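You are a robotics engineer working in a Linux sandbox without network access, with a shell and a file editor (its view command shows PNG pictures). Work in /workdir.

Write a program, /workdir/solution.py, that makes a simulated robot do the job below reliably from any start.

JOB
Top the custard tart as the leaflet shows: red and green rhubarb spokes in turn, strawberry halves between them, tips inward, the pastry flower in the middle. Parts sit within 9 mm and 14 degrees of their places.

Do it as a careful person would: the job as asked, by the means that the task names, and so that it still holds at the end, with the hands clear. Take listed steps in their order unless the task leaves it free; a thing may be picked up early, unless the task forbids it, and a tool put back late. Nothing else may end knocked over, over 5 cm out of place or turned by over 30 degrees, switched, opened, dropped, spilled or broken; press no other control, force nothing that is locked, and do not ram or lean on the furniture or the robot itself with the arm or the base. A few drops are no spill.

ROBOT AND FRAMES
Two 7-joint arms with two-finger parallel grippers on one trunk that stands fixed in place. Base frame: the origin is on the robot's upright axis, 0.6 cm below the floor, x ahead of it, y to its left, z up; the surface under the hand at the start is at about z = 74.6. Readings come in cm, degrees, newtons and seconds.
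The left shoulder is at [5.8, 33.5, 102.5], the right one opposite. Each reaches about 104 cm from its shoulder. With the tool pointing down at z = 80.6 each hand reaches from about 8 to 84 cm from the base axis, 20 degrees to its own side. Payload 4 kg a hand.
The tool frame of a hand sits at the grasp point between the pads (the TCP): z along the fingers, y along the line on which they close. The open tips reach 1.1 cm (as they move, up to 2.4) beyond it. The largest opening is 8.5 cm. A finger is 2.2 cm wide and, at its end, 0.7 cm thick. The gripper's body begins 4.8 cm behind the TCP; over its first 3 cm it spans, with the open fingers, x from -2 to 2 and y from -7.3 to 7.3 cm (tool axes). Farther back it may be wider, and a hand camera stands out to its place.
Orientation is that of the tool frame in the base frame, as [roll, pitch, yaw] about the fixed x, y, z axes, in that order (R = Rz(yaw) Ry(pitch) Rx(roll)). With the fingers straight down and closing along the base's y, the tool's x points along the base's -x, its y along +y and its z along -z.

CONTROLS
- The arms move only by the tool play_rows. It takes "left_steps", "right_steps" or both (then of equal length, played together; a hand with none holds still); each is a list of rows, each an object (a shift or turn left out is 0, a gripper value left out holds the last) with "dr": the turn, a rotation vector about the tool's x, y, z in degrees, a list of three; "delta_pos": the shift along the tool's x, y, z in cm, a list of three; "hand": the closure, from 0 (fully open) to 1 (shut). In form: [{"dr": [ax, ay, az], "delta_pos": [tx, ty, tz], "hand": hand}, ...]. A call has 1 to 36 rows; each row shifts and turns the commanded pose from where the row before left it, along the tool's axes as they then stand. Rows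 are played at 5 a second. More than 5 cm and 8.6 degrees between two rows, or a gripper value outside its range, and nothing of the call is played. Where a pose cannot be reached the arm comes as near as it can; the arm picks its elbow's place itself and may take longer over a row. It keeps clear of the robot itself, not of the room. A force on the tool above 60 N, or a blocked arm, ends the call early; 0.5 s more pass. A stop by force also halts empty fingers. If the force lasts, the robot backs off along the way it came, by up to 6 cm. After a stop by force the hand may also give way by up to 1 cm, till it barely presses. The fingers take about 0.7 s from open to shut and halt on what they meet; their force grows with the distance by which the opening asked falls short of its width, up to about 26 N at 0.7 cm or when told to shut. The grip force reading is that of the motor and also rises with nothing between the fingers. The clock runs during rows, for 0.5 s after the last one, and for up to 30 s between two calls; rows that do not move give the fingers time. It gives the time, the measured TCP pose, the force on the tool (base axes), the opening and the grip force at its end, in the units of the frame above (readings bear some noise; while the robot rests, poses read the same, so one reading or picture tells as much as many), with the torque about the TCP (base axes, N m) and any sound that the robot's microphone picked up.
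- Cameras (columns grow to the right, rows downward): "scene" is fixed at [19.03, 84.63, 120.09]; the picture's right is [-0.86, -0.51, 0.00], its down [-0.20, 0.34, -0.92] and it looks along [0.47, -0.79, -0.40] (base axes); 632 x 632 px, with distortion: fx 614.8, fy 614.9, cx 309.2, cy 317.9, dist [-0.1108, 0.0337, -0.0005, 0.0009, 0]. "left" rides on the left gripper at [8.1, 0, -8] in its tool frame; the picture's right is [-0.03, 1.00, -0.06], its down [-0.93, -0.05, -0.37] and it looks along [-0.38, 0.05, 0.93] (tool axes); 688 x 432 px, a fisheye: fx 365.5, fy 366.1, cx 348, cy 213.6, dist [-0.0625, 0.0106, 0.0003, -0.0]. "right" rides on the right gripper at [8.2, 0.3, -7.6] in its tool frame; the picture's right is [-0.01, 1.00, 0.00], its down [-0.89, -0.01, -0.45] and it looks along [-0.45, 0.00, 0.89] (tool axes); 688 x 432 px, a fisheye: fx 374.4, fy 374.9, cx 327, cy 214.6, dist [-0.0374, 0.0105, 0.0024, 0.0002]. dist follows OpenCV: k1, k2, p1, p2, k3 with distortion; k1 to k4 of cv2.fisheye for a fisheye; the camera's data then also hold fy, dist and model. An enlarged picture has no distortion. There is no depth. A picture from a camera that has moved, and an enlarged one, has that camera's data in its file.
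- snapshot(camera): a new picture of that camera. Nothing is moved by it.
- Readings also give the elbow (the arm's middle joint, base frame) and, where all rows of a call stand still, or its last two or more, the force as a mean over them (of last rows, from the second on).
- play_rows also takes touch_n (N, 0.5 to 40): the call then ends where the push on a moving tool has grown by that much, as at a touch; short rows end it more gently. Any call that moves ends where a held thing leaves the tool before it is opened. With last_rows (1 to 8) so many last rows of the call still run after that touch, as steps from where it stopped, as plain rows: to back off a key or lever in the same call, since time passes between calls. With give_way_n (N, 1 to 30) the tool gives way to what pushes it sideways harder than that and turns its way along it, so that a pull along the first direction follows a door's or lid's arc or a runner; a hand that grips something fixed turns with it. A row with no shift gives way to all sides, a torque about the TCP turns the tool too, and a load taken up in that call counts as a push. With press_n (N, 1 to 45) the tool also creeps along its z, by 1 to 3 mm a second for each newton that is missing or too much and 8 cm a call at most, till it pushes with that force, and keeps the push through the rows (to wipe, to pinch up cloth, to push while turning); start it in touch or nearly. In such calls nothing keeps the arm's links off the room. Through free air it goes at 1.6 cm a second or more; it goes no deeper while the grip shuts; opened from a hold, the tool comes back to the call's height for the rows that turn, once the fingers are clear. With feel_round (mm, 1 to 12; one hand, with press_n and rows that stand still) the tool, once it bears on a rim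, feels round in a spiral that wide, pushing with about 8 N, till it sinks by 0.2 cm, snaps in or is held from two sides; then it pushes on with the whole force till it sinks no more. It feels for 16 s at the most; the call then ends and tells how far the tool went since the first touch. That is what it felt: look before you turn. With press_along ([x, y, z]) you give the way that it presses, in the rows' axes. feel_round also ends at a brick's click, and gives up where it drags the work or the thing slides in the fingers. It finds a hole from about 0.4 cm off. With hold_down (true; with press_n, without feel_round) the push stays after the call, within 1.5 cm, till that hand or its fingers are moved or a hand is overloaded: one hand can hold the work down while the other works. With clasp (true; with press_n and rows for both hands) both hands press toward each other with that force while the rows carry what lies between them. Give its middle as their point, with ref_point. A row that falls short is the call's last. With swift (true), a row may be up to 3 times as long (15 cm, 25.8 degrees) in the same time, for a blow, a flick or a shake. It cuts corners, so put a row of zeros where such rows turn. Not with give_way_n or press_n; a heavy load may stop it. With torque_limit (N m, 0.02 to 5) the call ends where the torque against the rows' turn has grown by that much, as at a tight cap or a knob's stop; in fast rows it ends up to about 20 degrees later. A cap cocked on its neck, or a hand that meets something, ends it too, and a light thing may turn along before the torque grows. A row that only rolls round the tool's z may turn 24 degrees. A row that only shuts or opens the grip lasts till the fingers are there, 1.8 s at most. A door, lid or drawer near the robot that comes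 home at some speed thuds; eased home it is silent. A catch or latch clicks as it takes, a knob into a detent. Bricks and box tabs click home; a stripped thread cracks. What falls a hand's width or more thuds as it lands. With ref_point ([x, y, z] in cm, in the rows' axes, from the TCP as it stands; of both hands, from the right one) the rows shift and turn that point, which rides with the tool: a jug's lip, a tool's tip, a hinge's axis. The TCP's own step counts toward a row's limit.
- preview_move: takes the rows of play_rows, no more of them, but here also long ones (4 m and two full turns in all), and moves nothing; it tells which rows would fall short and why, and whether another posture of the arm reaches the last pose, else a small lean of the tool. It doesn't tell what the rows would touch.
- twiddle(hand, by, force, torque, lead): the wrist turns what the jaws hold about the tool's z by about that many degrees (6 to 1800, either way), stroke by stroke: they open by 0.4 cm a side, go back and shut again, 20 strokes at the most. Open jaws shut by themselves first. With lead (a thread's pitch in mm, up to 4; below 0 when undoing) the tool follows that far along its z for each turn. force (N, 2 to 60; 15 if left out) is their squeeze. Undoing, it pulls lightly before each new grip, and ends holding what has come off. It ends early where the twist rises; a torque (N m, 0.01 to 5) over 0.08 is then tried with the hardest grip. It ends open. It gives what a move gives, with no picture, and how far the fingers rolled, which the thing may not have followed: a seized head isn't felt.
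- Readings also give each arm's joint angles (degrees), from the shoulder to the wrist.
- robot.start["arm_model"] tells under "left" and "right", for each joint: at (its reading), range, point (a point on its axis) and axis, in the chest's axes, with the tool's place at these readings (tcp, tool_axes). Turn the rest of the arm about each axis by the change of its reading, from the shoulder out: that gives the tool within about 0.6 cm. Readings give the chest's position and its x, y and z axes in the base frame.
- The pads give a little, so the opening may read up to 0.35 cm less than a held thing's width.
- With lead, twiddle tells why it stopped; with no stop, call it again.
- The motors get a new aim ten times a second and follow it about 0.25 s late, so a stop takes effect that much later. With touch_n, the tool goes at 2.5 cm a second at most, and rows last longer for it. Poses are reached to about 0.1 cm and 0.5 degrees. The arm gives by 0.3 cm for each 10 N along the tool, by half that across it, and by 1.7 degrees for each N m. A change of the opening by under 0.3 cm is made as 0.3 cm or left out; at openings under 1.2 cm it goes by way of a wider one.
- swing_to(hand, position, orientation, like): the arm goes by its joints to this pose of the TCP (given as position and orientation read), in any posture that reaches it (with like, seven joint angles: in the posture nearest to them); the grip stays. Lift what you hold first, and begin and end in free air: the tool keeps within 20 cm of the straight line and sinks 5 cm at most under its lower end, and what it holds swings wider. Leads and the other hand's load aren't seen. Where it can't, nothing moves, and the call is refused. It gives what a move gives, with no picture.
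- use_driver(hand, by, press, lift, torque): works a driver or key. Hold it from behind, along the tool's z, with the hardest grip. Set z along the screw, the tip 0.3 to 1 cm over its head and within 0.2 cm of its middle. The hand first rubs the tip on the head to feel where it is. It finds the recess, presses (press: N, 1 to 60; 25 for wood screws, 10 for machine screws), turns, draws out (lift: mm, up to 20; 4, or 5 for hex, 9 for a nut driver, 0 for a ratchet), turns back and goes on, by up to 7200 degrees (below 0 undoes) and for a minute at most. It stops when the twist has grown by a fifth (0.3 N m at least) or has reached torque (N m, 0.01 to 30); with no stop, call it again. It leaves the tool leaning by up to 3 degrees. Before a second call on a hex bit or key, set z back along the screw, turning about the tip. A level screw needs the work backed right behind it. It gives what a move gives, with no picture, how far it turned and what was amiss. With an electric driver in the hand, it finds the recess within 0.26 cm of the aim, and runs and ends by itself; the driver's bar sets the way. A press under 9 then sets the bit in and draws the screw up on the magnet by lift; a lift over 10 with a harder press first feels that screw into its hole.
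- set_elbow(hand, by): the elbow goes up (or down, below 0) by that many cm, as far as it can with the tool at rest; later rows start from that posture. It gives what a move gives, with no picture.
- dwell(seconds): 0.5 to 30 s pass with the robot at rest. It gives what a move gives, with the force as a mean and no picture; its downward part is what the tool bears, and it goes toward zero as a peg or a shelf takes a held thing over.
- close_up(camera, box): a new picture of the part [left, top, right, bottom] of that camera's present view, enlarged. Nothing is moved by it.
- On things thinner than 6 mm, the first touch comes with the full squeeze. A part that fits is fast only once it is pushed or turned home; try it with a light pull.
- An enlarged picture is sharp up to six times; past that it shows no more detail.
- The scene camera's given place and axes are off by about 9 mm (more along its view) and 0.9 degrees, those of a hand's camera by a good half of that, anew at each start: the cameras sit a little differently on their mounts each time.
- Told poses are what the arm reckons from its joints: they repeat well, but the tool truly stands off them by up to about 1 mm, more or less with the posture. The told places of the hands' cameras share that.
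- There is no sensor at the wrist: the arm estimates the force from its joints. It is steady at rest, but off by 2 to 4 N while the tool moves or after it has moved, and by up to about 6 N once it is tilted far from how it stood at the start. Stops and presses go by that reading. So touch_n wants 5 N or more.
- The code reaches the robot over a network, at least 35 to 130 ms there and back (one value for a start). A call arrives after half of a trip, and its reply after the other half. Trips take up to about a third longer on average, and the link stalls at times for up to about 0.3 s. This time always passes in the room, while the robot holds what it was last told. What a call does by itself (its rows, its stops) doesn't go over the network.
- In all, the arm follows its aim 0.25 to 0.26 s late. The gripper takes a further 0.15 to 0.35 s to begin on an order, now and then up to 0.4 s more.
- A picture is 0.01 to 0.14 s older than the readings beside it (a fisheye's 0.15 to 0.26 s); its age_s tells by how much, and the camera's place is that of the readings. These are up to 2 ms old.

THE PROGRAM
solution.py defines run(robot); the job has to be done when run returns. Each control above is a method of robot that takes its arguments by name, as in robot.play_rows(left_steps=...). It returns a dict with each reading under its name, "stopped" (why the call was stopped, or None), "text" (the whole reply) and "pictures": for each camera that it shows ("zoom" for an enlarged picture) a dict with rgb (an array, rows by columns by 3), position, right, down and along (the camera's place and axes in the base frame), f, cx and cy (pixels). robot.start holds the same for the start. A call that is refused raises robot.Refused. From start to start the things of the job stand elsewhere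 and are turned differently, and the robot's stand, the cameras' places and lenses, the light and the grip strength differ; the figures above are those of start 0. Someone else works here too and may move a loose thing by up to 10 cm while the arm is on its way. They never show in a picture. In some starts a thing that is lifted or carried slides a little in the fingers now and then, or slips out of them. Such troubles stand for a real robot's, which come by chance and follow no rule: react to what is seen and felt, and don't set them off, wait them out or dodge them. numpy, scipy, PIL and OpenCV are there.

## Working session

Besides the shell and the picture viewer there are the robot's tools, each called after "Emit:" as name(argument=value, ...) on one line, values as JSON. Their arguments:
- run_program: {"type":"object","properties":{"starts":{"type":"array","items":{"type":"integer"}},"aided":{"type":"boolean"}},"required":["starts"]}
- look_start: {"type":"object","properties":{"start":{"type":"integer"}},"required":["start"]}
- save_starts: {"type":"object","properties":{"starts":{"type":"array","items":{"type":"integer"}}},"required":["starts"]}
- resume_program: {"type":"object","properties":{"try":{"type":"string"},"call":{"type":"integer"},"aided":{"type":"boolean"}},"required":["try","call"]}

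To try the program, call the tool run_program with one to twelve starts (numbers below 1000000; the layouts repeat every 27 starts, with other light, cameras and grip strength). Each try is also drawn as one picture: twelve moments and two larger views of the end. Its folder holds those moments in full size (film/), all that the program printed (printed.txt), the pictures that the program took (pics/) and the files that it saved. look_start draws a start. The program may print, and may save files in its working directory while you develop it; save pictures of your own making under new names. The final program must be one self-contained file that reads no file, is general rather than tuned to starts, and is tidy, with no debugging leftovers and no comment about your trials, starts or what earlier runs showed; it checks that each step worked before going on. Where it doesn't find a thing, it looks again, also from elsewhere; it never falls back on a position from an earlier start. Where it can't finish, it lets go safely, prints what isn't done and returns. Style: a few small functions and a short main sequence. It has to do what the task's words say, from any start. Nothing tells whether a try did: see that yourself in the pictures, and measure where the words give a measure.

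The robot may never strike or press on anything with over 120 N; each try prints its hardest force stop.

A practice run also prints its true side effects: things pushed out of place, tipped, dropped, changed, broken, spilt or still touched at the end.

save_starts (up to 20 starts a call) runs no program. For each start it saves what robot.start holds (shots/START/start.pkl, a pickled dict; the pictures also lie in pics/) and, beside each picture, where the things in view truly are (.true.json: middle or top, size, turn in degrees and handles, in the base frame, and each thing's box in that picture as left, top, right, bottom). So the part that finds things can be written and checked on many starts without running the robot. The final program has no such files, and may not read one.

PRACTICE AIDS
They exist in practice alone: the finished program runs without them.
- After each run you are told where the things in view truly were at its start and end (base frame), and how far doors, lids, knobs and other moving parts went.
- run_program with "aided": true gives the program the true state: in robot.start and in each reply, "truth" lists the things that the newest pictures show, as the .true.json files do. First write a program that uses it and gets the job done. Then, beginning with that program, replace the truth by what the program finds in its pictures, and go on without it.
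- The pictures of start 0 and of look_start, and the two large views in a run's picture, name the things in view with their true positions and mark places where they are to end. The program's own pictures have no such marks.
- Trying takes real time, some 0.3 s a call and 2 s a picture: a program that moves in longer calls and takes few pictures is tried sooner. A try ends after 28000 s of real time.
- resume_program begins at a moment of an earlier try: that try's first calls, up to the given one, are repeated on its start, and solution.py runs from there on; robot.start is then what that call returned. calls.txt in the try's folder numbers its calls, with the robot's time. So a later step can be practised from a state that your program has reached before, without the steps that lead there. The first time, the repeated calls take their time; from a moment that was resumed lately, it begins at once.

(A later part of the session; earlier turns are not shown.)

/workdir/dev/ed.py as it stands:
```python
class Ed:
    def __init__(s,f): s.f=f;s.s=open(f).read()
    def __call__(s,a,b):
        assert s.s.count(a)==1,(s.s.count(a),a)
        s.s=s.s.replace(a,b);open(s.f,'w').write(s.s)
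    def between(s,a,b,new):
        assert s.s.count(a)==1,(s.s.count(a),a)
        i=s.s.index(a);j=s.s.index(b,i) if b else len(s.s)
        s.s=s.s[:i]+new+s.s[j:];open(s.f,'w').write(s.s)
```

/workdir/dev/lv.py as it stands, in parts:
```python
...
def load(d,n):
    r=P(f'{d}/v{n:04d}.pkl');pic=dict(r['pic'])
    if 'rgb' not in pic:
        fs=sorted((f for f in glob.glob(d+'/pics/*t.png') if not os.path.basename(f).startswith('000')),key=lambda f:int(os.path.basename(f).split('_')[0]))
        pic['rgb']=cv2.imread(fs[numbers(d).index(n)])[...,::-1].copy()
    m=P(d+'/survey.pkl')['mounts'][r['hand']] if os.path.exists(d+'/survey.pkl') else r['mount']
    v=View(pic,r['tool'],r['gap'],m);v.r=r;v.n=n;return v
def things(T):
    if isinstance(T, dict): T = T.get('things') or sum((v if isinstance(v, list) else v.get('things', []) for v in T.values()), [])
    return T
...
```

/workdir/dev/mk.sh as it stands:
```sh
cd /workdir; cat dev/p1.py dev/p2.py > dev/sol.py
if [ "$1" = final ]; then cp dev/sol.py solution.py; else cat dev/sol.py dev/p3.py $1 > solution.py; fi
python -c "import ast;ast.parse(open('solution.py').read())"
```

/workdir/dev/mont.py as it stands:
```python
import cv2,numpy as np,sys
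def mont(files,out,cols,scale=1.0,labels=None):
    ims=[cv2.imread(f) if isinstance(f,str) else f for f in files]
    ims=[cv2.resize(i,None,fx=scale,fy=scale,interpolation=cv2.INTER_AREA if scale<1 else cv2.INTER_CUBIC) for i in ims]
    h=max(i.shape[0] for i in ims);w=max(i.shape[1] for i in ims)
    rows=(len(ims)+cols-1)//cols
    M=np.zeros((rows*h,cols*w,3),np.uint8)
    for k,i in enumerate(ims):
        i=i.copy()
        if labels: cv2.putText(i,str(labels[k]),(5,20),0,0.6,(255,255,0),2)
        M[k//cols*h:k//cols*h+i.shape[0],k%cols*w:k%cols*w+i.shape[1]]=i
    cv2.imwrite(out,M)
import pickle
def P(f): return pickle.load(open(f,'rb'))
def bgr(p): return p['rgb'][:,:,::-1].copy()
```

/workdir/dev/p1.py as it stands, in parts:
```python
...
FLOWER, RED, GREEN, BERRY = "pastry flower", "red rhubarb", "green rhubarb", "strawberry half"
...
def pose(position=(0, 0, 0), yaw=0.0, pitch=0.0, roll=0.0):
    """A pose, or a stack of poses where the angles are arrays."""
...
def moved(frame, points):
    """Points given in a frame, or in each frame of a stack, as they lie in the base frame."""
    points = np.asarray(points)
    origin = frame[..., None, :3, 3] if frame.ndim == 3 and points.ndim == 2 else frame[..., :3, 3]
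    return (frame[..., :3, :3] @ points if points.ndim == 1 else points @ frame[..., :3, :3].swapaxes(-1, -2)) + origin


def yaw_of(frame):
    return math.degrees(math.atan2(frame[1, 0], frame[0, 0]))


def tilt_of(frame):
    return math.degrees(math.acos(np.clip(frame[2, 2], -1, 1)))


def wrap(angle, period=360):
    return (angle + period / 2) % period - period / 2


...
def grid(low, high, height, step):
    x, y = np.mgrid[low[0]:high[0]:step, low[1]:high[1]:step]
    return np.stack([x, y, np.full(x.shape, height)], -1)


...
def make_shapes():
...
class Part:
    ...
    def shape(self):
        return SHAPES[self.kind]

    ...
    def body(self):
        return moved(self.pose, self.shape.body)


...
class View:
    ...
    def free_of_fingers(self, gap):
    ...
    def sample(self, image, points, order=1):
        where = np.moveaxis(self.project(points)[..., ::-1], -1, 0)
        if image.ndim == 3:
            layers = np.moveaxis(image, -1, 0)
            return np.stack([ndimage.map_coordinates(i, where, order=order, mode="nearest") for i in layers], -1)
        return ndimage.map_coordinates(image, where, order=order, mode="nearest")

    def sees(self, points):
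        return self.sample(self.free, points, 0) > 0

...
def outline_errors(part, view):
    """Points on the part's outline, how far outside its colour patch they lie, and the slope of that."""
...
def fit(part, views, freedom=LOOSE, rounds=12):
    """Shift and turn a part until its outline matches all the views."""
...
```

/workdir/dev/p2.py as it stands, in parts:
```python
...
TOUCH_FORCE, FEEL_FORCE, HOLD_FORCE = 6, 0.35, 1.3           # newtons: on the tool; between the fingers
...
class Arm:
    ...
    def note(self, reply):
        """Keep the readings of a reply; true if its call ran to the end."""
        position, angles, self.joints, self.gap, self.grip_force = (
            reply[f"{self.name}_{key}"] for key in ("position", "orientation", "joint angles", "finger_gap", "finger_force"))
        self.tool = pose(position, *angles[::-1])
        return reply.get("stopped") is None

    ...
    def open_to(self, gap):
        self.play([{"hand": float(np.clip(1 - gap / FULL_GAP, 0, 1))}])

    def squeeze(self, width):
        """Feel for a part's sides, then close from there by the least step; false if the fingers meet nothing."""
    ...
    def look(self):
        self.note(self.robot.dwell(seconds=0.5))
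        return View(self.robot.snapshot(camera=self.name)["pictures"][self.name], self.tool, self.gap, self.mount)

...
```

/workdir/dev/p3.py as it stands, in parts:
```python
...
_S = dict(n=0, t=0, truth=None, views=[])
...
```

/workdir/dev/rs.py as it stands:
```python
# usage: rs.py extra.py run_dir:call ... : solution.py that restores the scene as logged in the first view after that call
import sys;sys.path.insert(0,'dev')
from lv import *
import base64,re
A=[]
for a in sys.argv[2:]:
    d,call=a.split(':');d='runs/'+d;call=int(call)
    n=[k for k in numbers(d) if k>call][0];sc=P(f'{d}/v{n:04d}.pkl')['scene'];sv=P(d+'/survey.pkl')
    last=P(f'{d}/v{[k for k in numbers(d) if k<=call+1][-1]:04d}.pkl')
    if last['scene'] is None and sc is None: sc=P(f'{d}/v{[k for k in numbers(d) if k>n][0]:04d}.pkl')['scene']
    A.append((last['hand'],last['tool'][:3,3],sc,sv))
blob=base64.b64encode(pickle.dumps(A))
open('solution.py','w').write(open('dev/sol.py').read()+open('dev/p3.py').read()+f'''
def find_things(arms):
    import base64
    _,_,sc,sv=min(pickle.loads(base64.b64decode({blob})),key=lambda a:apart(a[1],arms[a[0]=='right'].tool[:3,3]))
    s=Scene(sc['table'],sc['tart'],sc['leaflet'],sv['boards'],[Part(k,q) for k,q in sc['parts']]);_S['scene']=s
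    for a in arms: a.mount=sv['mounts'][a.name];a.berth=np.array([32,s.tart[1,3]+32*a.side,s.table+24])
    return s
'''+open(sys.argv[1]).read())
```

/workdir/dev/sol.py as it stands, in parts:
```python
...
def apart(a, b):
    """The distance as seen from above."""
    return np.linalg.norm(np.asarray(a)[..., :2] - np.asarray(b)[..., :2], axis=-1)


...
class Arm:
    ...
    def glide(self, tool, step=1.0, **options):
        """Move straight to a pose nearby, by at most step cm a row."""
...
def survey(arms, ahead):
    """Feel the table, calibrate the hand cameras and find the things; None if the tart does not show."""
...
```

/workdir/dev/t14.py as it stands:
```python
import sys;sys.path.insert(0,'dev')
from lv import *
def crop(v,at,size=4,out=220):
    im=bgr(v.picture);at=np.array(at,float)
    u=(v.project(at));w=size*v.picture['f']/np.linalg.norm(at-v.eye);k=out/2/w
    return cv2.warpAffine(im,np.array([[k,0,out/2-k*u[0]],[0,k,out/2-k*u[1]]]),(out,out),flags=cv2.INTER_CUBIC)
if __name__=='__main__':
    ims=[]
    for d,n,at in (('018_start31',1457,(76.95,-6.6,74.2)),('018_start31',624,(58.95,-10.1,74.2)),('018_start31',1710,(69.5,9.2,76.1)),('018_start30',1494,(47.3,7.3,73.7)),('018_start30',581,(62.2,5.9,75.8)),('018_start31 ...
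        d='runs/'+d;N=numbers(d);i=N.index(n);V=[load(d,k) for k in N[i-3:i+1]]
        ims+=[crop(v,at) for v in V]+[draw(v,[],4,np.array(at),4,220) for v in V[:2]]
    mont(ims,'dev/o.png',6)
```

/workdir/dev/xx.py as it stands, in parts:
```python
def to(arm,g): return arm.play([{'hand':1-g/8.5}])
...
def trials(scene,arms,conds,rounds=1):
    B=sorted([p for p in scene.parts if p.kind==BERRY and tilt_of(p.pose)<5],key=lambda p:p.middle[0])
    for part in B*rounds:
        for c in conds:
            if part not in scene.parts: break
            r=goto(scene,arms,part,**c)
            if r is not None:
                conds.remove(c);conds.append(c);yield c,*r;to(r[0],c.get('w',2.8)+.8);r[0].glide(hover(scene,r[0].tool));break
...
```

Emit:
resume_program(try="019_start38", call=63)

```text
start 38: the program ran to its end; ended at 1746 s after 838 calls; force stops 0; side effects: tart berry2 broken; tart berry6 broken; tart berry7 broken; picture: runs/038_start38/film.png
truly, at the start (base frame, cm): custard tart middle [62.9, 5.1, 74.5], turned -87.0 degrees; red rhubarb stick middle [61.4, 22.4, 74.7], turned 7.0 degrees; green rhubarb stick middle [64.3, 33.1, 74.7], turned -72.0 degrees; red rhubarb stick middle [54.4, 27.0, 74.7], turned -65.0 degrees; green rhubarb stick middle [62.7, 26.4, 74.7], turned 170.0 degrees; red rhubarb stick middle [67.8, 35.7, 74.7], turned -74.0 degrees; green rhubarb stick middle [72.5, 28.6, 74.7], turned 24.0 degrees; red rhubarb stick middle [72.6, 21.7, 74.7], turned -50.0 degrees; green rhubarb stick middle [75.0, 35.6, 74.7], turned 73.0 degrees; strawberry half middle [57.0, -14.5, 74.7], turned -119.0 degrees; strawberry half middle [54.6, -19.3, 74.7], turned -39.0 degrees; strawberry half middle [59.4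, -20.0, 74.7], turned 159.0 degrees; strawberry half middle [81.6, -23.1, 73.9], turned -66.0 degrees; strawberry half middle [67.2, -20.5, 74.7], turned -141.0 degrees; strawberry half middle [62.8, -12.0, 74.7], turned 40.0 degrees; strawberry half middle [71.4, -13.4, 74.7], turned -30.0 degrees
truly, at the end (base frame, cm): custard tart middle [62.9, 5.1, 74.5], turned -87.0 degrees; red rhubarb stick middle [61.4, 22.4, 74.7], turned 7.0 degrees; green rhubarb stick middle [64.3, 33.1, 74.7], turned -72.0 degrees; red rhubarb stick middle [54.4, 27.0, 74.7], turned -65.0 degrees; green rhubarb stick middle [62.7, 26.4, 74.7], turned 170.0 degrees; red rhubarb stick middle [67.8, 35.7, 74.7], turned -74.0 degrees; green rhubarb stick middle [72.5, 28.6, 74.7], turned 24.0 degrees; red rhubarb stick middle [72.6, 21.7, 74.7], turned -50.0 degrees; green rhubarb stick middle [75.0, 35.6, 74.7], turned 73.0 degrees; strawberry half middle [57.1, -14.7, 74.7], turned -119.0 degrees; strawberry half middle [54.9, -19.5, 74.7], turned -39.0 degrees; strawberry half middle [59.4, -19.9, 74.7], turned 157.0 degrees; strawberry half middle [81.6, -23.1, 73.9], turned -66.0 degrees; strawberry half middle [67.2, -20.6, 74.7], turned -141.0 degrees; strawberry half middle [63.0, -11.9, 74.7], turned 40.0 degrees; strawberry half middle [71.5, -13.6, 74.7], turned -33.0 degrees
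21 -0.8 (-0.18 -0.10) 36@62^775 36@62^988 34a@62^aab (-0.21 -0.10) 2a@62^a88 6@69^545 57@62^788 (-0.22 -0.10) 5@69^554
7 -0.8 (-0.20 -0.12) 24f@54^fff 5c@62^98a 6@69^533 (-0.22 -0.11) 46@62^788 5@69^454 5@69^345 (-0.21 -0.11) 45@62^657
14 -0.8 (-0.21 -0.11) 46@62^878 48@62^a6a 2f@45^000 (-0.18 -0.11) @27^000 @27^000 @31^000 (-0.23 -0.09) @31^000
0 -0.6 (-0.21 -0.11) 6@76^141 38@62^8aa 25@69^576 (-0.19 -0.07) 28@69^788 46@62^887 49@62^aac (-0.22 -0.12) 9@69^656
21 -1.1 (-0.22 -0.10) 8@69^989 7@69^575 38@62^678 (-0.22 -0.12) 7@69^546 27@69^99a 48@62^9b8 (-0.22 -0.10) 4a@62^988
0 -0.8 (-0.20 -0.12) 26@69^766 47@62^9a8 2a@62^9a8 (-0.22 -0.10) 6@69^647 47@62^8a8 @31^010 (-0.22 -0.10) @31^000
14 -0.5 (-0.23 -0.12) 6@62^423 27@62^866 5000@34^000 (-0.26 -0.14) @34^000 @31^000 @34^000 (-0.24 -0.14) @34^000
The tart is topped.
```

```bash
cd /workdir
cat > dev/x1.py <<'EOF'
def top_tart(scene,arms):
    arm=arms[1];R=[]
    for s in (5,5.1,5.2):
        to(arm,6);to(arm,s);G=[arm.gap]
        for _ in range(12): to(arm,arm.gap-.28);G.append(arm.gap)
        print(*['%d'%round(100*(g+.3*i)-500) for i,g in enumerate(G)])
    for c,arm,tool in trials(scene,arms,[dict(lean=l,along=a,dz=-.05,inward=True) for l,a in ((21,-.8),(7,-.8),(14,-.8),(0,-.6),(21,-1.1),(14,-.5),(0,-.8))]):
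        o=[]
        for rep in range(12):
            arm.glide(tool);to(arm,2.8+.1*(rep%2));seq=[];L=[]
            while arm.gap>2.4 and len(L)<8:
                gap=arm.gap;to(arm,gap+.3);g2=arm.gap;t=_S['t'];to(arm,gap-.1);f=arm.grip_force;R.append((gap,g2,arm.gap,f,_S['t']-t))
                L.append('%d,%d>%d/%.1f(%.1f)'%(round(100*gap),round(100*g2)-30,round(100*arm.gap),f,_S['t']-t))
                if f>1.2: break
            if f>3.5 or arm.gap<2.5 or arm.gap>2.8: o+=['|']+L
            else: o.append('.')
            if arm.gap<2.41: break
            to(arm,3.6)
        print(c['lean'],c['along'],*o)
    np.save('R.npy',R)
EOF
cat dev/x0.py dev/x1.py > dev/xx.py; python dev/rs.py dev/xx.py 019_start52:62 019_start38:63 019_start44:63 019_start34:62
```

```text
(no output)
```

Emit:
resume_program(try="019_start38", call=63)

```text
start 38: the program ran to its end; ended at 904 s after 563 calls; force stops 0; side effects: tart berry1 broken; tart berry2 broken; tart berry7 broken; picture: runs/039_start38/film.png
truly, at the start (base frame, cm): custard tart middle [62.9, 5.1, 74.5], turned -87.0 degrees; red rhubarb stick middle [61.4, 22.4, 74.7], turned 7.0 degrees; green rhubarb stick middle [64.3, 33.1, 74.7], turned -72.0 degrees; red rhubarb stick middle [54.4, 27.0, 74.7], turned -65.0 degrees; green rhubarb stick middle [62.7, 26.4, 74.7], turned 170.0 degrees; red rhubarb stick middle [67.8, 35.7, 74.7], turned -74.0 degrees; green rhubarb stick middle [72.5, 28.6, 74.7], turned 24.0 degrees; red rhubarb stick middle [72.6, 21.7, 74.7], turned -50.0 degrees; green rhubarb stick middle [75.0, 35.6, 74.7], turned 73.0 degrees; strawberry half middle [57.0, -14.5, 74.7], turned -119.0 degrees; strawberry half middle [54.6, -19.3, 74.7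], turned -39.0 degrees; strawberry half middle [59.4, -20.0, 74.7], turned 159.0 degrees; strawberry half middle [81.6, -23.1, 73.9], turned -66.0 degrees; strawberry half middle [67.2, -20.5, 74.7], turned -141.0 degrees; strawberry half middle [62.8, -12.0, 74.7], turned 40.0 degrees; strawberry half middle [71.4, -13.4, 74.7], turned -30.0 degrees
truly, at the end (base frame, cm): custard tart middle [62.9, 5.1, 74.5], turned -87.0 degrees; red rhubarb stick middle [61.4, 22.4, 74.7], turned 7.0 degrees; green rhubarb stick middle [64.3, 33.1, 74.7], turned -72.0 degrees; red rhubarb stick middle [54.4, 27.0, 74.7], turned -65.0 degrees; green rhubarb stick middle [62.7, 26.4, 74.7], turned 170.0 degrees; red rhubarb stick middle [67.8, 35.7, 74.7], turned -74.0 degrees; green rhubarb stick middle [72.5, 28.6, 74.7], turned 24.0 degrees; red rhubarb stick middle [72.6, 21.7, 74.7], turned -50.0 degrees; green rhubarb stick middle [75.0, 35.6, 74.7], turned 73.0 degrees; strawberry half middle [56.9, -14.6, 74.7], turned -119.0 degrees; strawberry half middle [54.5, -19.4, 74.7], turned -40.0 degrees; strawberry half middle [59.3, -19.9, 74.7], turned 159.0 degrees; strawberry half middle [81.6, -23.1, 73.9], turned -66.0 degrees; strawberry half middle [67.1, -20.5, 74.7], turned -141.0 degrees; strawberry half middle [62.9, -11.9, 74.7], turned 39.0 degrees; strawberry half middle [71.5, -13.5, 74.7], turned -31.0 degrees
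0 2 1 3 1 3 -2 0 -1 1 -1 1 0
11 13 11 13 12 14 13 14 13 15 13 15 10
25 23 25 20 19 21 19 21 20 22 20 23 21
21 -0.8 | 280,281>273/0.1(1.0) 273,271>262/0.6(1.3) 262,267>255/0.0(1.9) 255,257>248/0.0(1.0) 248,246>234/0.1(1.4)
7 -0.8 . . . . . . . . . . . .
14 -0.8 | 280,281>273/0.1(1.0) 273,271>262/0.7(1.3) 262,267>255/0.1(2.1) 255,257>248/0.0(1.2) 248,246>234/0.2(1.3)
0 -0.6 . . . . . . . . . . . .
21 -1.1 . . . . . . . . . . . .
0 -0.8 . . . . . . . . . . . .
14 -0.5 . | 290,288>280/0.0(1.2) 280,281>273/0.0(1.4) 273,271>262/0.9(1.3) 262,260>252/0.0(2.0) 252,253>245/0.1(1.1) 245,246>231/0.0(1.3)
The tart is topped.
```

```bash
cd /workdir; python -c "
import numpy as np,glob,collections
R=np.load(sorted(glob.glob('runs/*/R.npy'))[-1]);D=collections.defaultdict(list)
for r in R: D[r[0],round(r[1]-.3,2)].append(r)
for k in sorted(D):
    a=np.array(D[k]);print('%.2f %.2f'%k,len(a),dict(collections.Counter(a[:,2].tolist())),'F %.1f %.1f %.1f'%(a[:,3].min(),np.median(a[:,3]),a[:,3].max()),'t %.1f'%a[:,4].max())
"
```

```text
2.45 2.46 1 {2.31: 1} F 0.0 0.0 0.0 t 1.3
2.48 2.46 2 {2.34: 2} F 0.1 0.2 0.2 t 1.4
2.52 2.53 1 {2.45: 1} F 0.1 0.1 0.1 t 1.1
2.55 2.57 2 {2.48: 2} F 0.0 0.0 0.0 t 1.2
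2.62 2.60 1 {2.52: 1} F 0.0 0.0 0.0 t 2.0
2.62 2.67 2 {2.55: 2} F 0.0 0.1 0.1 t 2.1
2.69 2.67 20 {2.62: 20} F 1.6 2.1 2.7 t 1.4
2.69 2.71 11 {2.62: 11} F 1.3 1.8 2.3 t 1.4
2.73 2.71 7 {2.62: 5, 2.69: 2} F 0.6 1.3 1.8 t 1.4
2.73 2.74 26 {2.69: 26} F 0.4 1.2 1.7 t 1.4
2.76 2.74 10 {2.69: 10} F 0.4 0.7 1.5 t 1.4
2.76 2.78 11 {2.69: 9, 2.73: 2} F 0.6 1.0 1.1 t 1.4
2.80 2.81 12 {2.73: 12} F 0.0 0.3 0.6 t 1.4
2.83 2.81 20 {2.73: 19, 2.76: 1} F 0.0 0.1 0.2 t 1.6
2.83 2.85 6 {2.76: 6} F 0.0 0.1 0.1 t 1.2
2.87 2.85 2 {2.76: 2} F 0.0 0.1 0.1 t 1.3
2.90 2.88 6 {2.8: 6} F 0.0 0.0 0.0 t 1.3
2.90 2.95 12 {2.83: 12} F 0.0 0.0 0.2 t 1.3
2.97 2.95 2 {2.83: 2} F 0.1 0.2 0.2 t 1.3
```

```bash
cd /workdir
grep -h "NOTE" runs/018*/log.txt runs/019*/log.txt | cut -d' ' -f3- | sed 's/[0-9.]\+/N/g' | cut -c1-150 | sort | uniq -c | sort -rn | head
python - <<'EOF'
import glob,re,numpy as np
for f in sorted(glob.glob('runs/01[89]*/log.txt')):
    o=[];n=0
    for l in open(f):
        m=re.match(r'\[\d+s #(\d+)\]  rim 1 \[.*?\] \[(.*?)\] q(.*)',l)
        if m:
            d=np.hypot(*map(float,m[2].split()));q=float(m[3]);n+=1
            if d>.35 or q<.33: o.append(f'{m[1]}:{d:.2f}/q{q}')
    print(f[5:16],n,*o)
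EOF
cat > dev/t17.py <<'EOF'
import sys;sys.path.insert(0,'dev')
from lv import *
from t14 import crop
ims=[]
for s in (44,47,34,38,52):
    d=f'runs/019_start{s}';D=P(d+'/drops.pkl');print(s,end=': ')
    for kind,spot,ns in D:
        T={tuple(t['centre']):t for n in ns for t in things(P(f'{d}/v{n:04d}.pkl')['truth']) if t['name'][:3]==kind[:3]}
        t=min(T.values(),key=lambda t:apart(t['centre'],spot)) if T else None
        print(kind[0],'%.0f/T%s'%(apart(t['centre'],spot),t['tilt']) if t else '-',end='; ')
    print()
EOF
python dev/t17.py
```

```text
     41 NOTE play_rows stopped in row N (left hand): the force on the tool changed by as much as was asked
     18 NOTE play_rows stopped in row N (right hand): the held thing left the tool
     12 NOTE play_rows stopped in row N (right hand): the force on the tool changed by as much as was asked
      6 NOTE swing_to stopped (right hand): the held thing left the tool
      2 NOTE play_rows stopped in row N (left hand): the held thing left the tool
      2 NOTE close_up ['N times; it has an f, cx and cy of its own']
018_start29 17 641:0.24/q0.3
018_start30 17 843:0.18/q0.31
018_start31 17 242:0.20/q0.24 355:0.65/q0.21 523:0.28/q0.32 557:0.34/q0.25 955:0.30/q0.31
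018_start50 17 380:0.16/q0.32 618:0.08/q0.24
018_start51 16 195:0.40/q0.42 428:0.60/q0.2
018_start53 17 510:0.06/q0.16
019_start27 1 81:1.81/q0.18
019_start34 9
019_start38 9
019_start44 9 82:0.18/q0.28
019_start47 9
019_start52 9
44: s 17/T0; s 4/T165; s 5/T1; s 3/T0; s 4/T1; s 6/T168; s 1/T168; r 5/T0; r 6/T122; g 3/T176; 
47: s 4/T168; s 3/T168; s 3/T168; s 10/T168; s 4/T0; s 6/T168; s 8/T0; g 4/T97; 
34: s 4/T168; s 4/T168; s 3/T168; s 4/T163; s 5/T0; s 7/T0; s 14/T0; r 5/T0; g 8/T180; p -; 
38: s 4/T168; s 2/T25; s 10/T25; r 4/T119; r 2/T176; 
52: s 6/T56; r 8/T93; r 4/T0; g 4/T119; 
```

```bash
cd /workdir; python - <<'EOF'
import sys;sys.path.insert(0,'dev')
from ed import Ed
e=Ed('dev/p2.py')
e("TOUCH_FORCE, FEEL_FORCE, HOLD_FORCE = 6, 0.35, 1.3           # newtons: on the tool; between the fingers",
  "TOUCH_FORCE, HOLD_FORCE = 6, 1.2                    # newtons: on the tool; between the fingers")
e.between("    def squeeze(self, width):","    def look(self):",'''    def squeeze(self, width):
        """Close on a part until it is held lightly; false if the fingers meet nothing.

        The jaws move by whole millimetres, three at the least, and crush what holds them back by
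        more than one. So each step takes a run-up and asks for as little as will gain a millimetre.
        """
        step = 0.06
        while self.grip_force < HOLD_FORCE and self.gap > width - 0.8:
            gap = self.gap
            self.open_to(gap + 0.3)
            self.open_to(gap - step)
            step = 0.06 if self.gap < gap else step + 0.015
        return self.grip_force >= HOLD_FORCE

    def holds(self):
        forces = [self.grip_force]
        while np.mean(forces) < 0.6 and len(forces) < 4:
            self.note(self.robot.dwell(seconds=0.5))
            forces.append(self.grip_force)
        return np.mean(forces) > 0.22

''')
EOF
cat > dev/t17.py <<'EOF'
import sys;sys.path.insert(0,'dev')
from lv import *
from t14 import crop
def cases():
    for s in (44,47,34,38,52):
        d=f'runs/019_start{s}'
        for kind,spot,ns in P(d+'/drops.pkl'):
            T={tuple(t['centre']):t for n in ns for t in things(P(f'{d}/v{n:04d}.pkl')['truth']) if t['name'][:3]==kind[:3]}
            if T: yield d,ns,min(T.values(),key=lambda t:apart(t['centre'],spot))
if __name__=='__main__':
    ims=[]
    for d,ns,t in cases():
        if t['name'][0]=='s' and t['tilt']>150:
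            print(d[-2:],t['centre'],t['yaw'],t['size'],end=';');V=[load(d,n) for n in ns]
            ims+=[crop(v,t['centre'],3,150) for v in V]
    mont(ims[:48],'dev/o.png',8)
EOF
sh dev/mk.sh; python dev/t17.py
```

```text
44 [73.5, 10.3, 76.9] 30.0 [3.2, 2.8, 1.5];44 [49.4, 14.5, 74.9] 19.0 [3.2, 2.8, 1.5];44 [63.5, 22.2, 75.7] -136.0 [3.2, 2.8, 1.5];47 [75.1, 7.1, 76.9] 101.0 [3.2, 2.8, 1.5];47 [65.1, 10.7, 76.9] -146.0 [3.2, 2.8, 1.5];47 [61.9, 6.5, 76.9] 107.0 [3.2, 2.8, 1.5];47 [61.9, 6.5, 76.9] 107.0 [3.2, 2.8, 1.5];47 [43.0, 11.4, 74.9] -136.0 [3.2, 2.8, 1.5];34 [75.8, -9.1, 77.3] -150.0 [3.2, 2.8, 1.5];34 [72.9, 1.6, 77.3] -131.0 [3.2, 2.8, 1.5];34 [62.7, -7.8, 77.3] -74.0 [3.2, 2.8, 1.5];34 [65.1, -13.9, 77.3] 137.0 [3.2, 2.8, 1.5];38 [70.9, 1.2, 75.8] 34.0 [3.2, 2.8, 1.5];
```

View /workdir/dev/o.png

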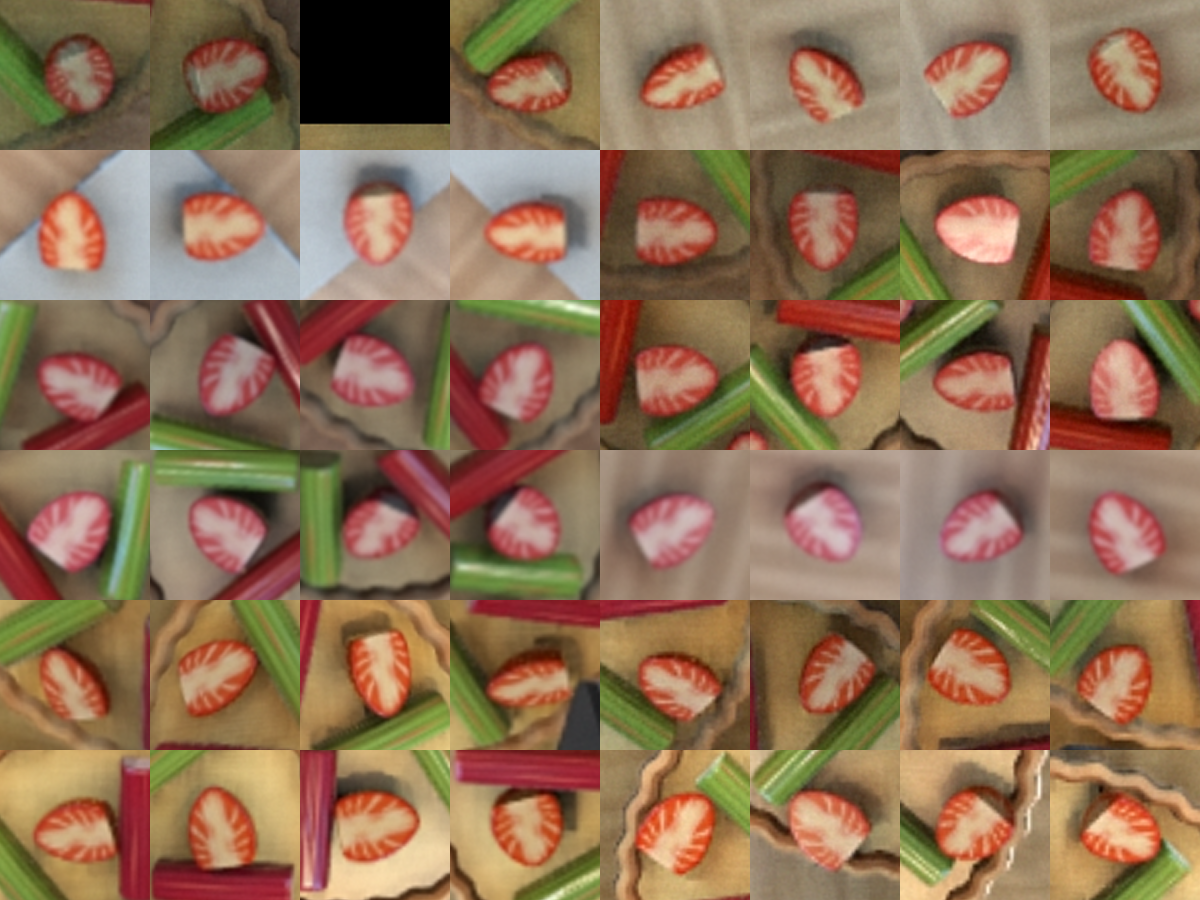

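```bash
cd /workdir; sed -n 208,221p dev/p1.py; python - <<'EOF'
import sys;sys.path.insert(0,'dev')
from ed import Ed
e=Ed('dev/p1.py')
e('''    rolled = [(0, 97), (0, -97), (0, 180)]''','''    rolled = [(0, roll) for roll in (97, -97, 121, -121, 180)]''')
e('''toppled=[(-89.9, 0), (0, 180)])}


SHAPES = make_shapes()
''','''toppled=[(-89.9, 0), (12, 180)])}


def make_cut_face():
    """Points on and around a berry's cut face, and how red they are: a red rim round a pale core."""
    points = grid((-1.5, -1.8), (2.0, 1.9), 0, 0.15)
    faces = SHAPES[BERRY].faces
    depth = -(points @ faces[:, :3].T + faces[:, 3])[..., (faces[:, 2] > -0.5) & (faces[:, 0] > -0.99)].max(-1)
    redness = ndimage.gaussian_filter(np.interp(depth, [-0.08, 0.08, 0.2, 1.0], [0, 1, 1, 0]), 1)
    return points, redness / redness.max(), depth > -0.35


SHAPES = make_shapes()
CUT_FACE = make_cut_face()
''')
e('''        return moved(self.pose, self.shape.body)
''','''        return moved(self.pose, self.shape.body)

    @property
    def face_up(self):
        return self.kind == BERRY and tilt_of(self.pose) > 115
''')
e('''        self.free = self.free_of_fingers(gap)
''','''        self.redness, self.free = red, self.free_of_fingers(gap)
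''')
e('''def misfit(part, views):
    """The mean error of the outline. Its geometric mean over the views forgives one that glare has spoilt."""
    errors = [outline_errors(part, view)[1] for view in views]
''','''def face_errors(part, view):
    """The same for an upturned berry, whose errors are those in the redness of its cut face."""
    points, expected, used = CUT_FACE
    points = moved(part.pose, points)
    seen = used & view.sees(points)
    seen &= seen.sum() > 0.6 * used.sum()
    probes = points + 0.03 * np.eye(4, 3, -1)[:, None, None]
    redness = ndimage.gaussian_filter(view.sample(view.redness, probes), (0, 1, 1))
    core = np.median(redness[0, :12, 11:14])
    contrast = max(np.median((redness[0] - core)[expected > 0.7] / expected[expected > 0.7]), 0.3)
    error = 0.7 * (np.clip((redness - core) / contrast, 0, 1.1) - expected)[:, seen]
    return points[seen], error[0], (error[1:] - error[0]).T / 0.03


def fit_errors(part, view):
    return (face_errors if part.face_up else outline_errors)(part, view)


def misfit(part, views):
    """The mean error. Its geometric mean over the views forgives one that glare has spoilt."""
    errors = [fit_errors(part, view)[1] for view in views]
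''')
e("zip(*(outline_errors(part, v) for v in views))","zip(*(fit_errors(part, v) for v in views))")
EOF
sh dev/mk.sh; cat > dev/t18.py <<'EOF'
import sys;sys.path.insert(0,'dev')
from lv import *
from t17 import cases
A=[];B=[]
for d,ns,t in cases():
    if t['name'][0]=='s' and t['tilt']>150:
        V=[load(d,n) for n in ns];sh=SHAPES[BERRY]
        p=Part(BERRY,pose(t['centre'],t['yaw'],12,180)@pose(-sh.middle));t0=time.time();q=fit(p,V);t0=time.time()-t0
        print(d[-2:],q.middle-t['centre'],'y%.0f T%.0f tip %.2f'%(wrap(yaw_of(q.pose)-t['yaw']),tilt_of(q.pose),q.pose[2,0]),'low %.2f'%(q.body[:,2].min()-P(d+'/survey.pkl')['table']),'%.3f>%.3f'%(misfit(p,V),misfit(q,V)),[round(misfit(q,[v]),2).item() if misfit(q,[v])<1 else '-' for v in V],'%.1fs'%t0)
        g=moved(q.pose,grid((-2.1,-2.1),(2.1,2.1),0,.03))
        for v in V:
            if v.sees(g).all():
                r=v.sample(v.redness,g);lo,hi=np.median(r[20:80,65:75]),np.percentile(r[30:110,30:110],90);A.append(np.clip((r-lo)/(hi-lo),0,1.1));B.append(v.sample(v.picture['rgb'].astype(float),g))
a=np.mean(A,0);z=lambda x,s:cv2.resize(np.clip(x*230,0,255).astype(np.uint8),None,fx=s,fy=s,interpolation=0)[...,None].repeat(3,2)
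sm=ndimage.gaussian_filter(a[20::5,10:135:5],1)
mont([cv2.resize(np.mean(B,0)[...,::-1].astype(np.uint8),None,fx=2,fy=2),z(a,2),z(sm/sm.max(),11),z(CUT_FACE[1]*.9+.1*CUT_FACE[2],11)],'dev/o.png',4);np.save('dev/face.npy',sm/sm.max())
EOF
export OMP_NUM_THREADS=1; python dev/t18.py
```

```text
        for side, pair in itertools.product((1, -1), zip(levels, levels[1:])):
            corners = [(x, side * (gap / 2 + y), z) for half, inner, outer, z in pair
                       for x in (-half, half) for y in (inner, outer)]
            cv2.fillConvexPoly(free, cv2.convexHull(self.project(moved(self.tool, corners)).astype(np.int32)), 0)
        return free

    def project(self, points):
        local = (points - self.eye) @ self.camera[:3, :3]
        aside = np.hypot(local[..., 0], local[..., 1]) + 1e-9
        angle, lens = np.arctan2(aside, local[..., 2]), self.picture
        scale = angle * np.polyval([*lens["dist"][::-1], 1], angle ** 2) / aside
        return local[..., :2] * scale[..., None] * [lens["f"], lens["fy"]] + [lens["cx"], lens["cy"]]

    def rays(self, pixels):
44 [ 0.21  0.31 -0.29] y1 T165 tip -0.15 low 1.70 0.215>0.120 [0.12, 0.12, '-', 0.12] 0.0s
44 [-0.02  0.15 -0.4 ] y2 T175 tip -0.07 low -0.44 0.162>0.107 [0.13, 0.12, 0.08, 0.1] 0.0s
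44 [ 0.09 -0.05 -0.34] y1 T173 tip -0.03 low 0.40 0.174>0.114 [0.1, 0.11, 0.12, 0.12] 0.0s
47 [0.1  0.05 0.01] y-4 T160 tip -0.23 low 1.99 0.147>0.117 [0.1, 0.11, 0.19, 0.09] 0.0s
47 [ 0.06 -0.14 -0.3 ] y2 T169 tip -0.16 low 1.68 0.185>0.110 [0.13, 0.11, 0.11, 0.1] 0.0s
47 [ 0.03  0.   -0.2 ] y-1 T170 tip -0.13 low 1.78 0.141>0.122 [0.11, 0.12, 0.11, 0.14] 0.0s
47 [ 0.05 -0.09 -0.25] y-0 T170 tip -0.16 low 1.74 0.159>0.121 [0.12, 0.11, 0.13, 0.12] 0.0s
47 [ 0.07 -0.01 -0.14] y1 T161 tip -0.23 low -0.14 0.176>0.119 [0.13, 0.12, 0.12, 0.11] 0.0s
34 [ 0.18 -0.22 -0.37] y4 T165 tip -0.13 low 1.64 0.140>0.127 [0.13, 0.11, 0.12, 0.15] 0.0s
34 [ 0.19 -0.02 -0.31] y4 T169 tip -0.19 low 1.72 0.148>0.115 [0.13, 0.11, 0.11, 0.1] 0.0s
34 [ 0.12 -0.03 -0.27] y-3 T175 tip -0.06 low 1.72 0.157>0.109 [0.12, 0.1, 0.11, 0.11] 0.0s
34 [ 0.06  0.16 -0.1 ] y-1 T158 tip -0.37 low 1.93 0.179>0.129 [0.12, 0.16, 0.13, 0.12] 0.0s
38 [ 0.09 -0.06 -0.13] y-1 T162 tip -0.19 low 1.88 0.125>0.101 [0.11, 0.1, 0.09, 0.11] 0.0s
```

View /workdir/dev/o.png

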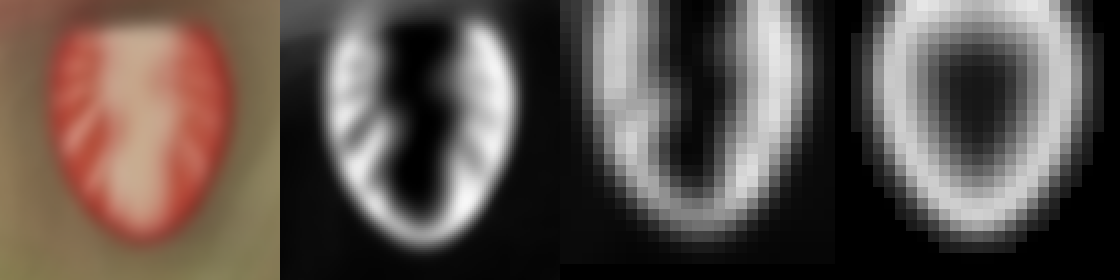

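```bash
cd /workdir; python - <<'EOF'
import sys;sys.path.insert(0,'dev')
from ed import Ed
e=Ed('dev/p1.py')
e.between('''    faces = SHAPES[BERRY].faces
''','''

SHAPES = make_shapes()''','''    outline = ConvexHull(SHAPES[BERRY].body[:, :2]).equations
    depth = -(points[..., :2] @ outline[:, :2].T + outline[:, 2]).max(-1)
    from_core = np.hypot(np.maximum(points[..., 0] - 0.75, 0), points[..., 1])
    redness = np.interp(depth, [-0.1, 0.05], [0, 1]) * np.interp(from_core, [0.3, 0.75, 1.3], [0, 0.8, 1])
    return points, ndimage.gaussian_filter(redness, 1), depth > -0.35
''')
EOF
sh dev/mk.sh; export OMP_NUM_THREADS=1; python dev/t18.py
```

```text
44 [ 0.12  0.24 -0.25] y1 T166 tip -0.09 low 1.71 0.197>0.076 [0.07, 0.09, '-', 0.07] 0.0s
44 [-0.03  0.11 -0.31] y0 T172 tip -0.11 low -0.33 0.128>0.069 [0.09, 0.09, 0.05, 0.05] 0.0s
44 [ 0.08 -0.01 -0.28] y0 T171 tip -0.05 low 0.47 0.137>0.068 [0.07, 0.07, 0.06, 0.07] 0.0s
47 [0.1  0.06 0.01] y-3 T161 tip -0.18 low 1.98 0.109>0.073 [0.06, 0.05, 0.16, 0.05] 0.0s
47 [ 0.08 -0.12 -0.29] y-1 T169 tip -0.16 low 1.70 0.163>0.071 [0.09, 0.07, 0.06, 0.07] 0.0s
47 [ 0.02 -0.01 -0.17] y-1 T170 tip -0.11 low 1.80 0.091>0.067 [0.07, 0.05, 0.06, 0.09] 0.0s
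47 [ 0.04 -0.09 -0.29] y-1 T172 tip -0.11 low 1.68 0.106>0.064 [0.07, 0.06, 0.07, 0.06] 0.0s
47 [ 0.06 -0.01 -0.2 ] y0 T167 tip -0.12 low -0.23 0.142>0.056 [0.06, 0.05, 0.05, 0.06] 0.0s
34 [ 0.2  -0.12 -0.15] y1 T163 tip -0.24 low 1.90 0.100>0.098 [0.11, 0.08, 0.07, 0.14] 0.0s
34 [ 0.14 -0.01 -0.24] y-0 T169 tip -0.19 low 1.79 0.113>0.074 [0.1, 0.07, 0.06, 0.07] 0.0s
34 [ 0.13 -0.02 -0.24] y-2 T174 tip -0.09 low 1.76 0.120>0.060 [0.07, 0.06, 0.06, 0.05] 0.0s
34 [ 0.1   0.13 -0.12] y-1 T166 tip -0.22 low 1.92 0.148>0.088 [0.09, 0.11, 0.08, 0.08] 0.0s
38 [ 0.11 -0.06 -0.15] y-1 T164 tip -0.14 low 1.84 0.090>0.064 [0.06, 0.06, 0.07, 0.07] 0.0s
```

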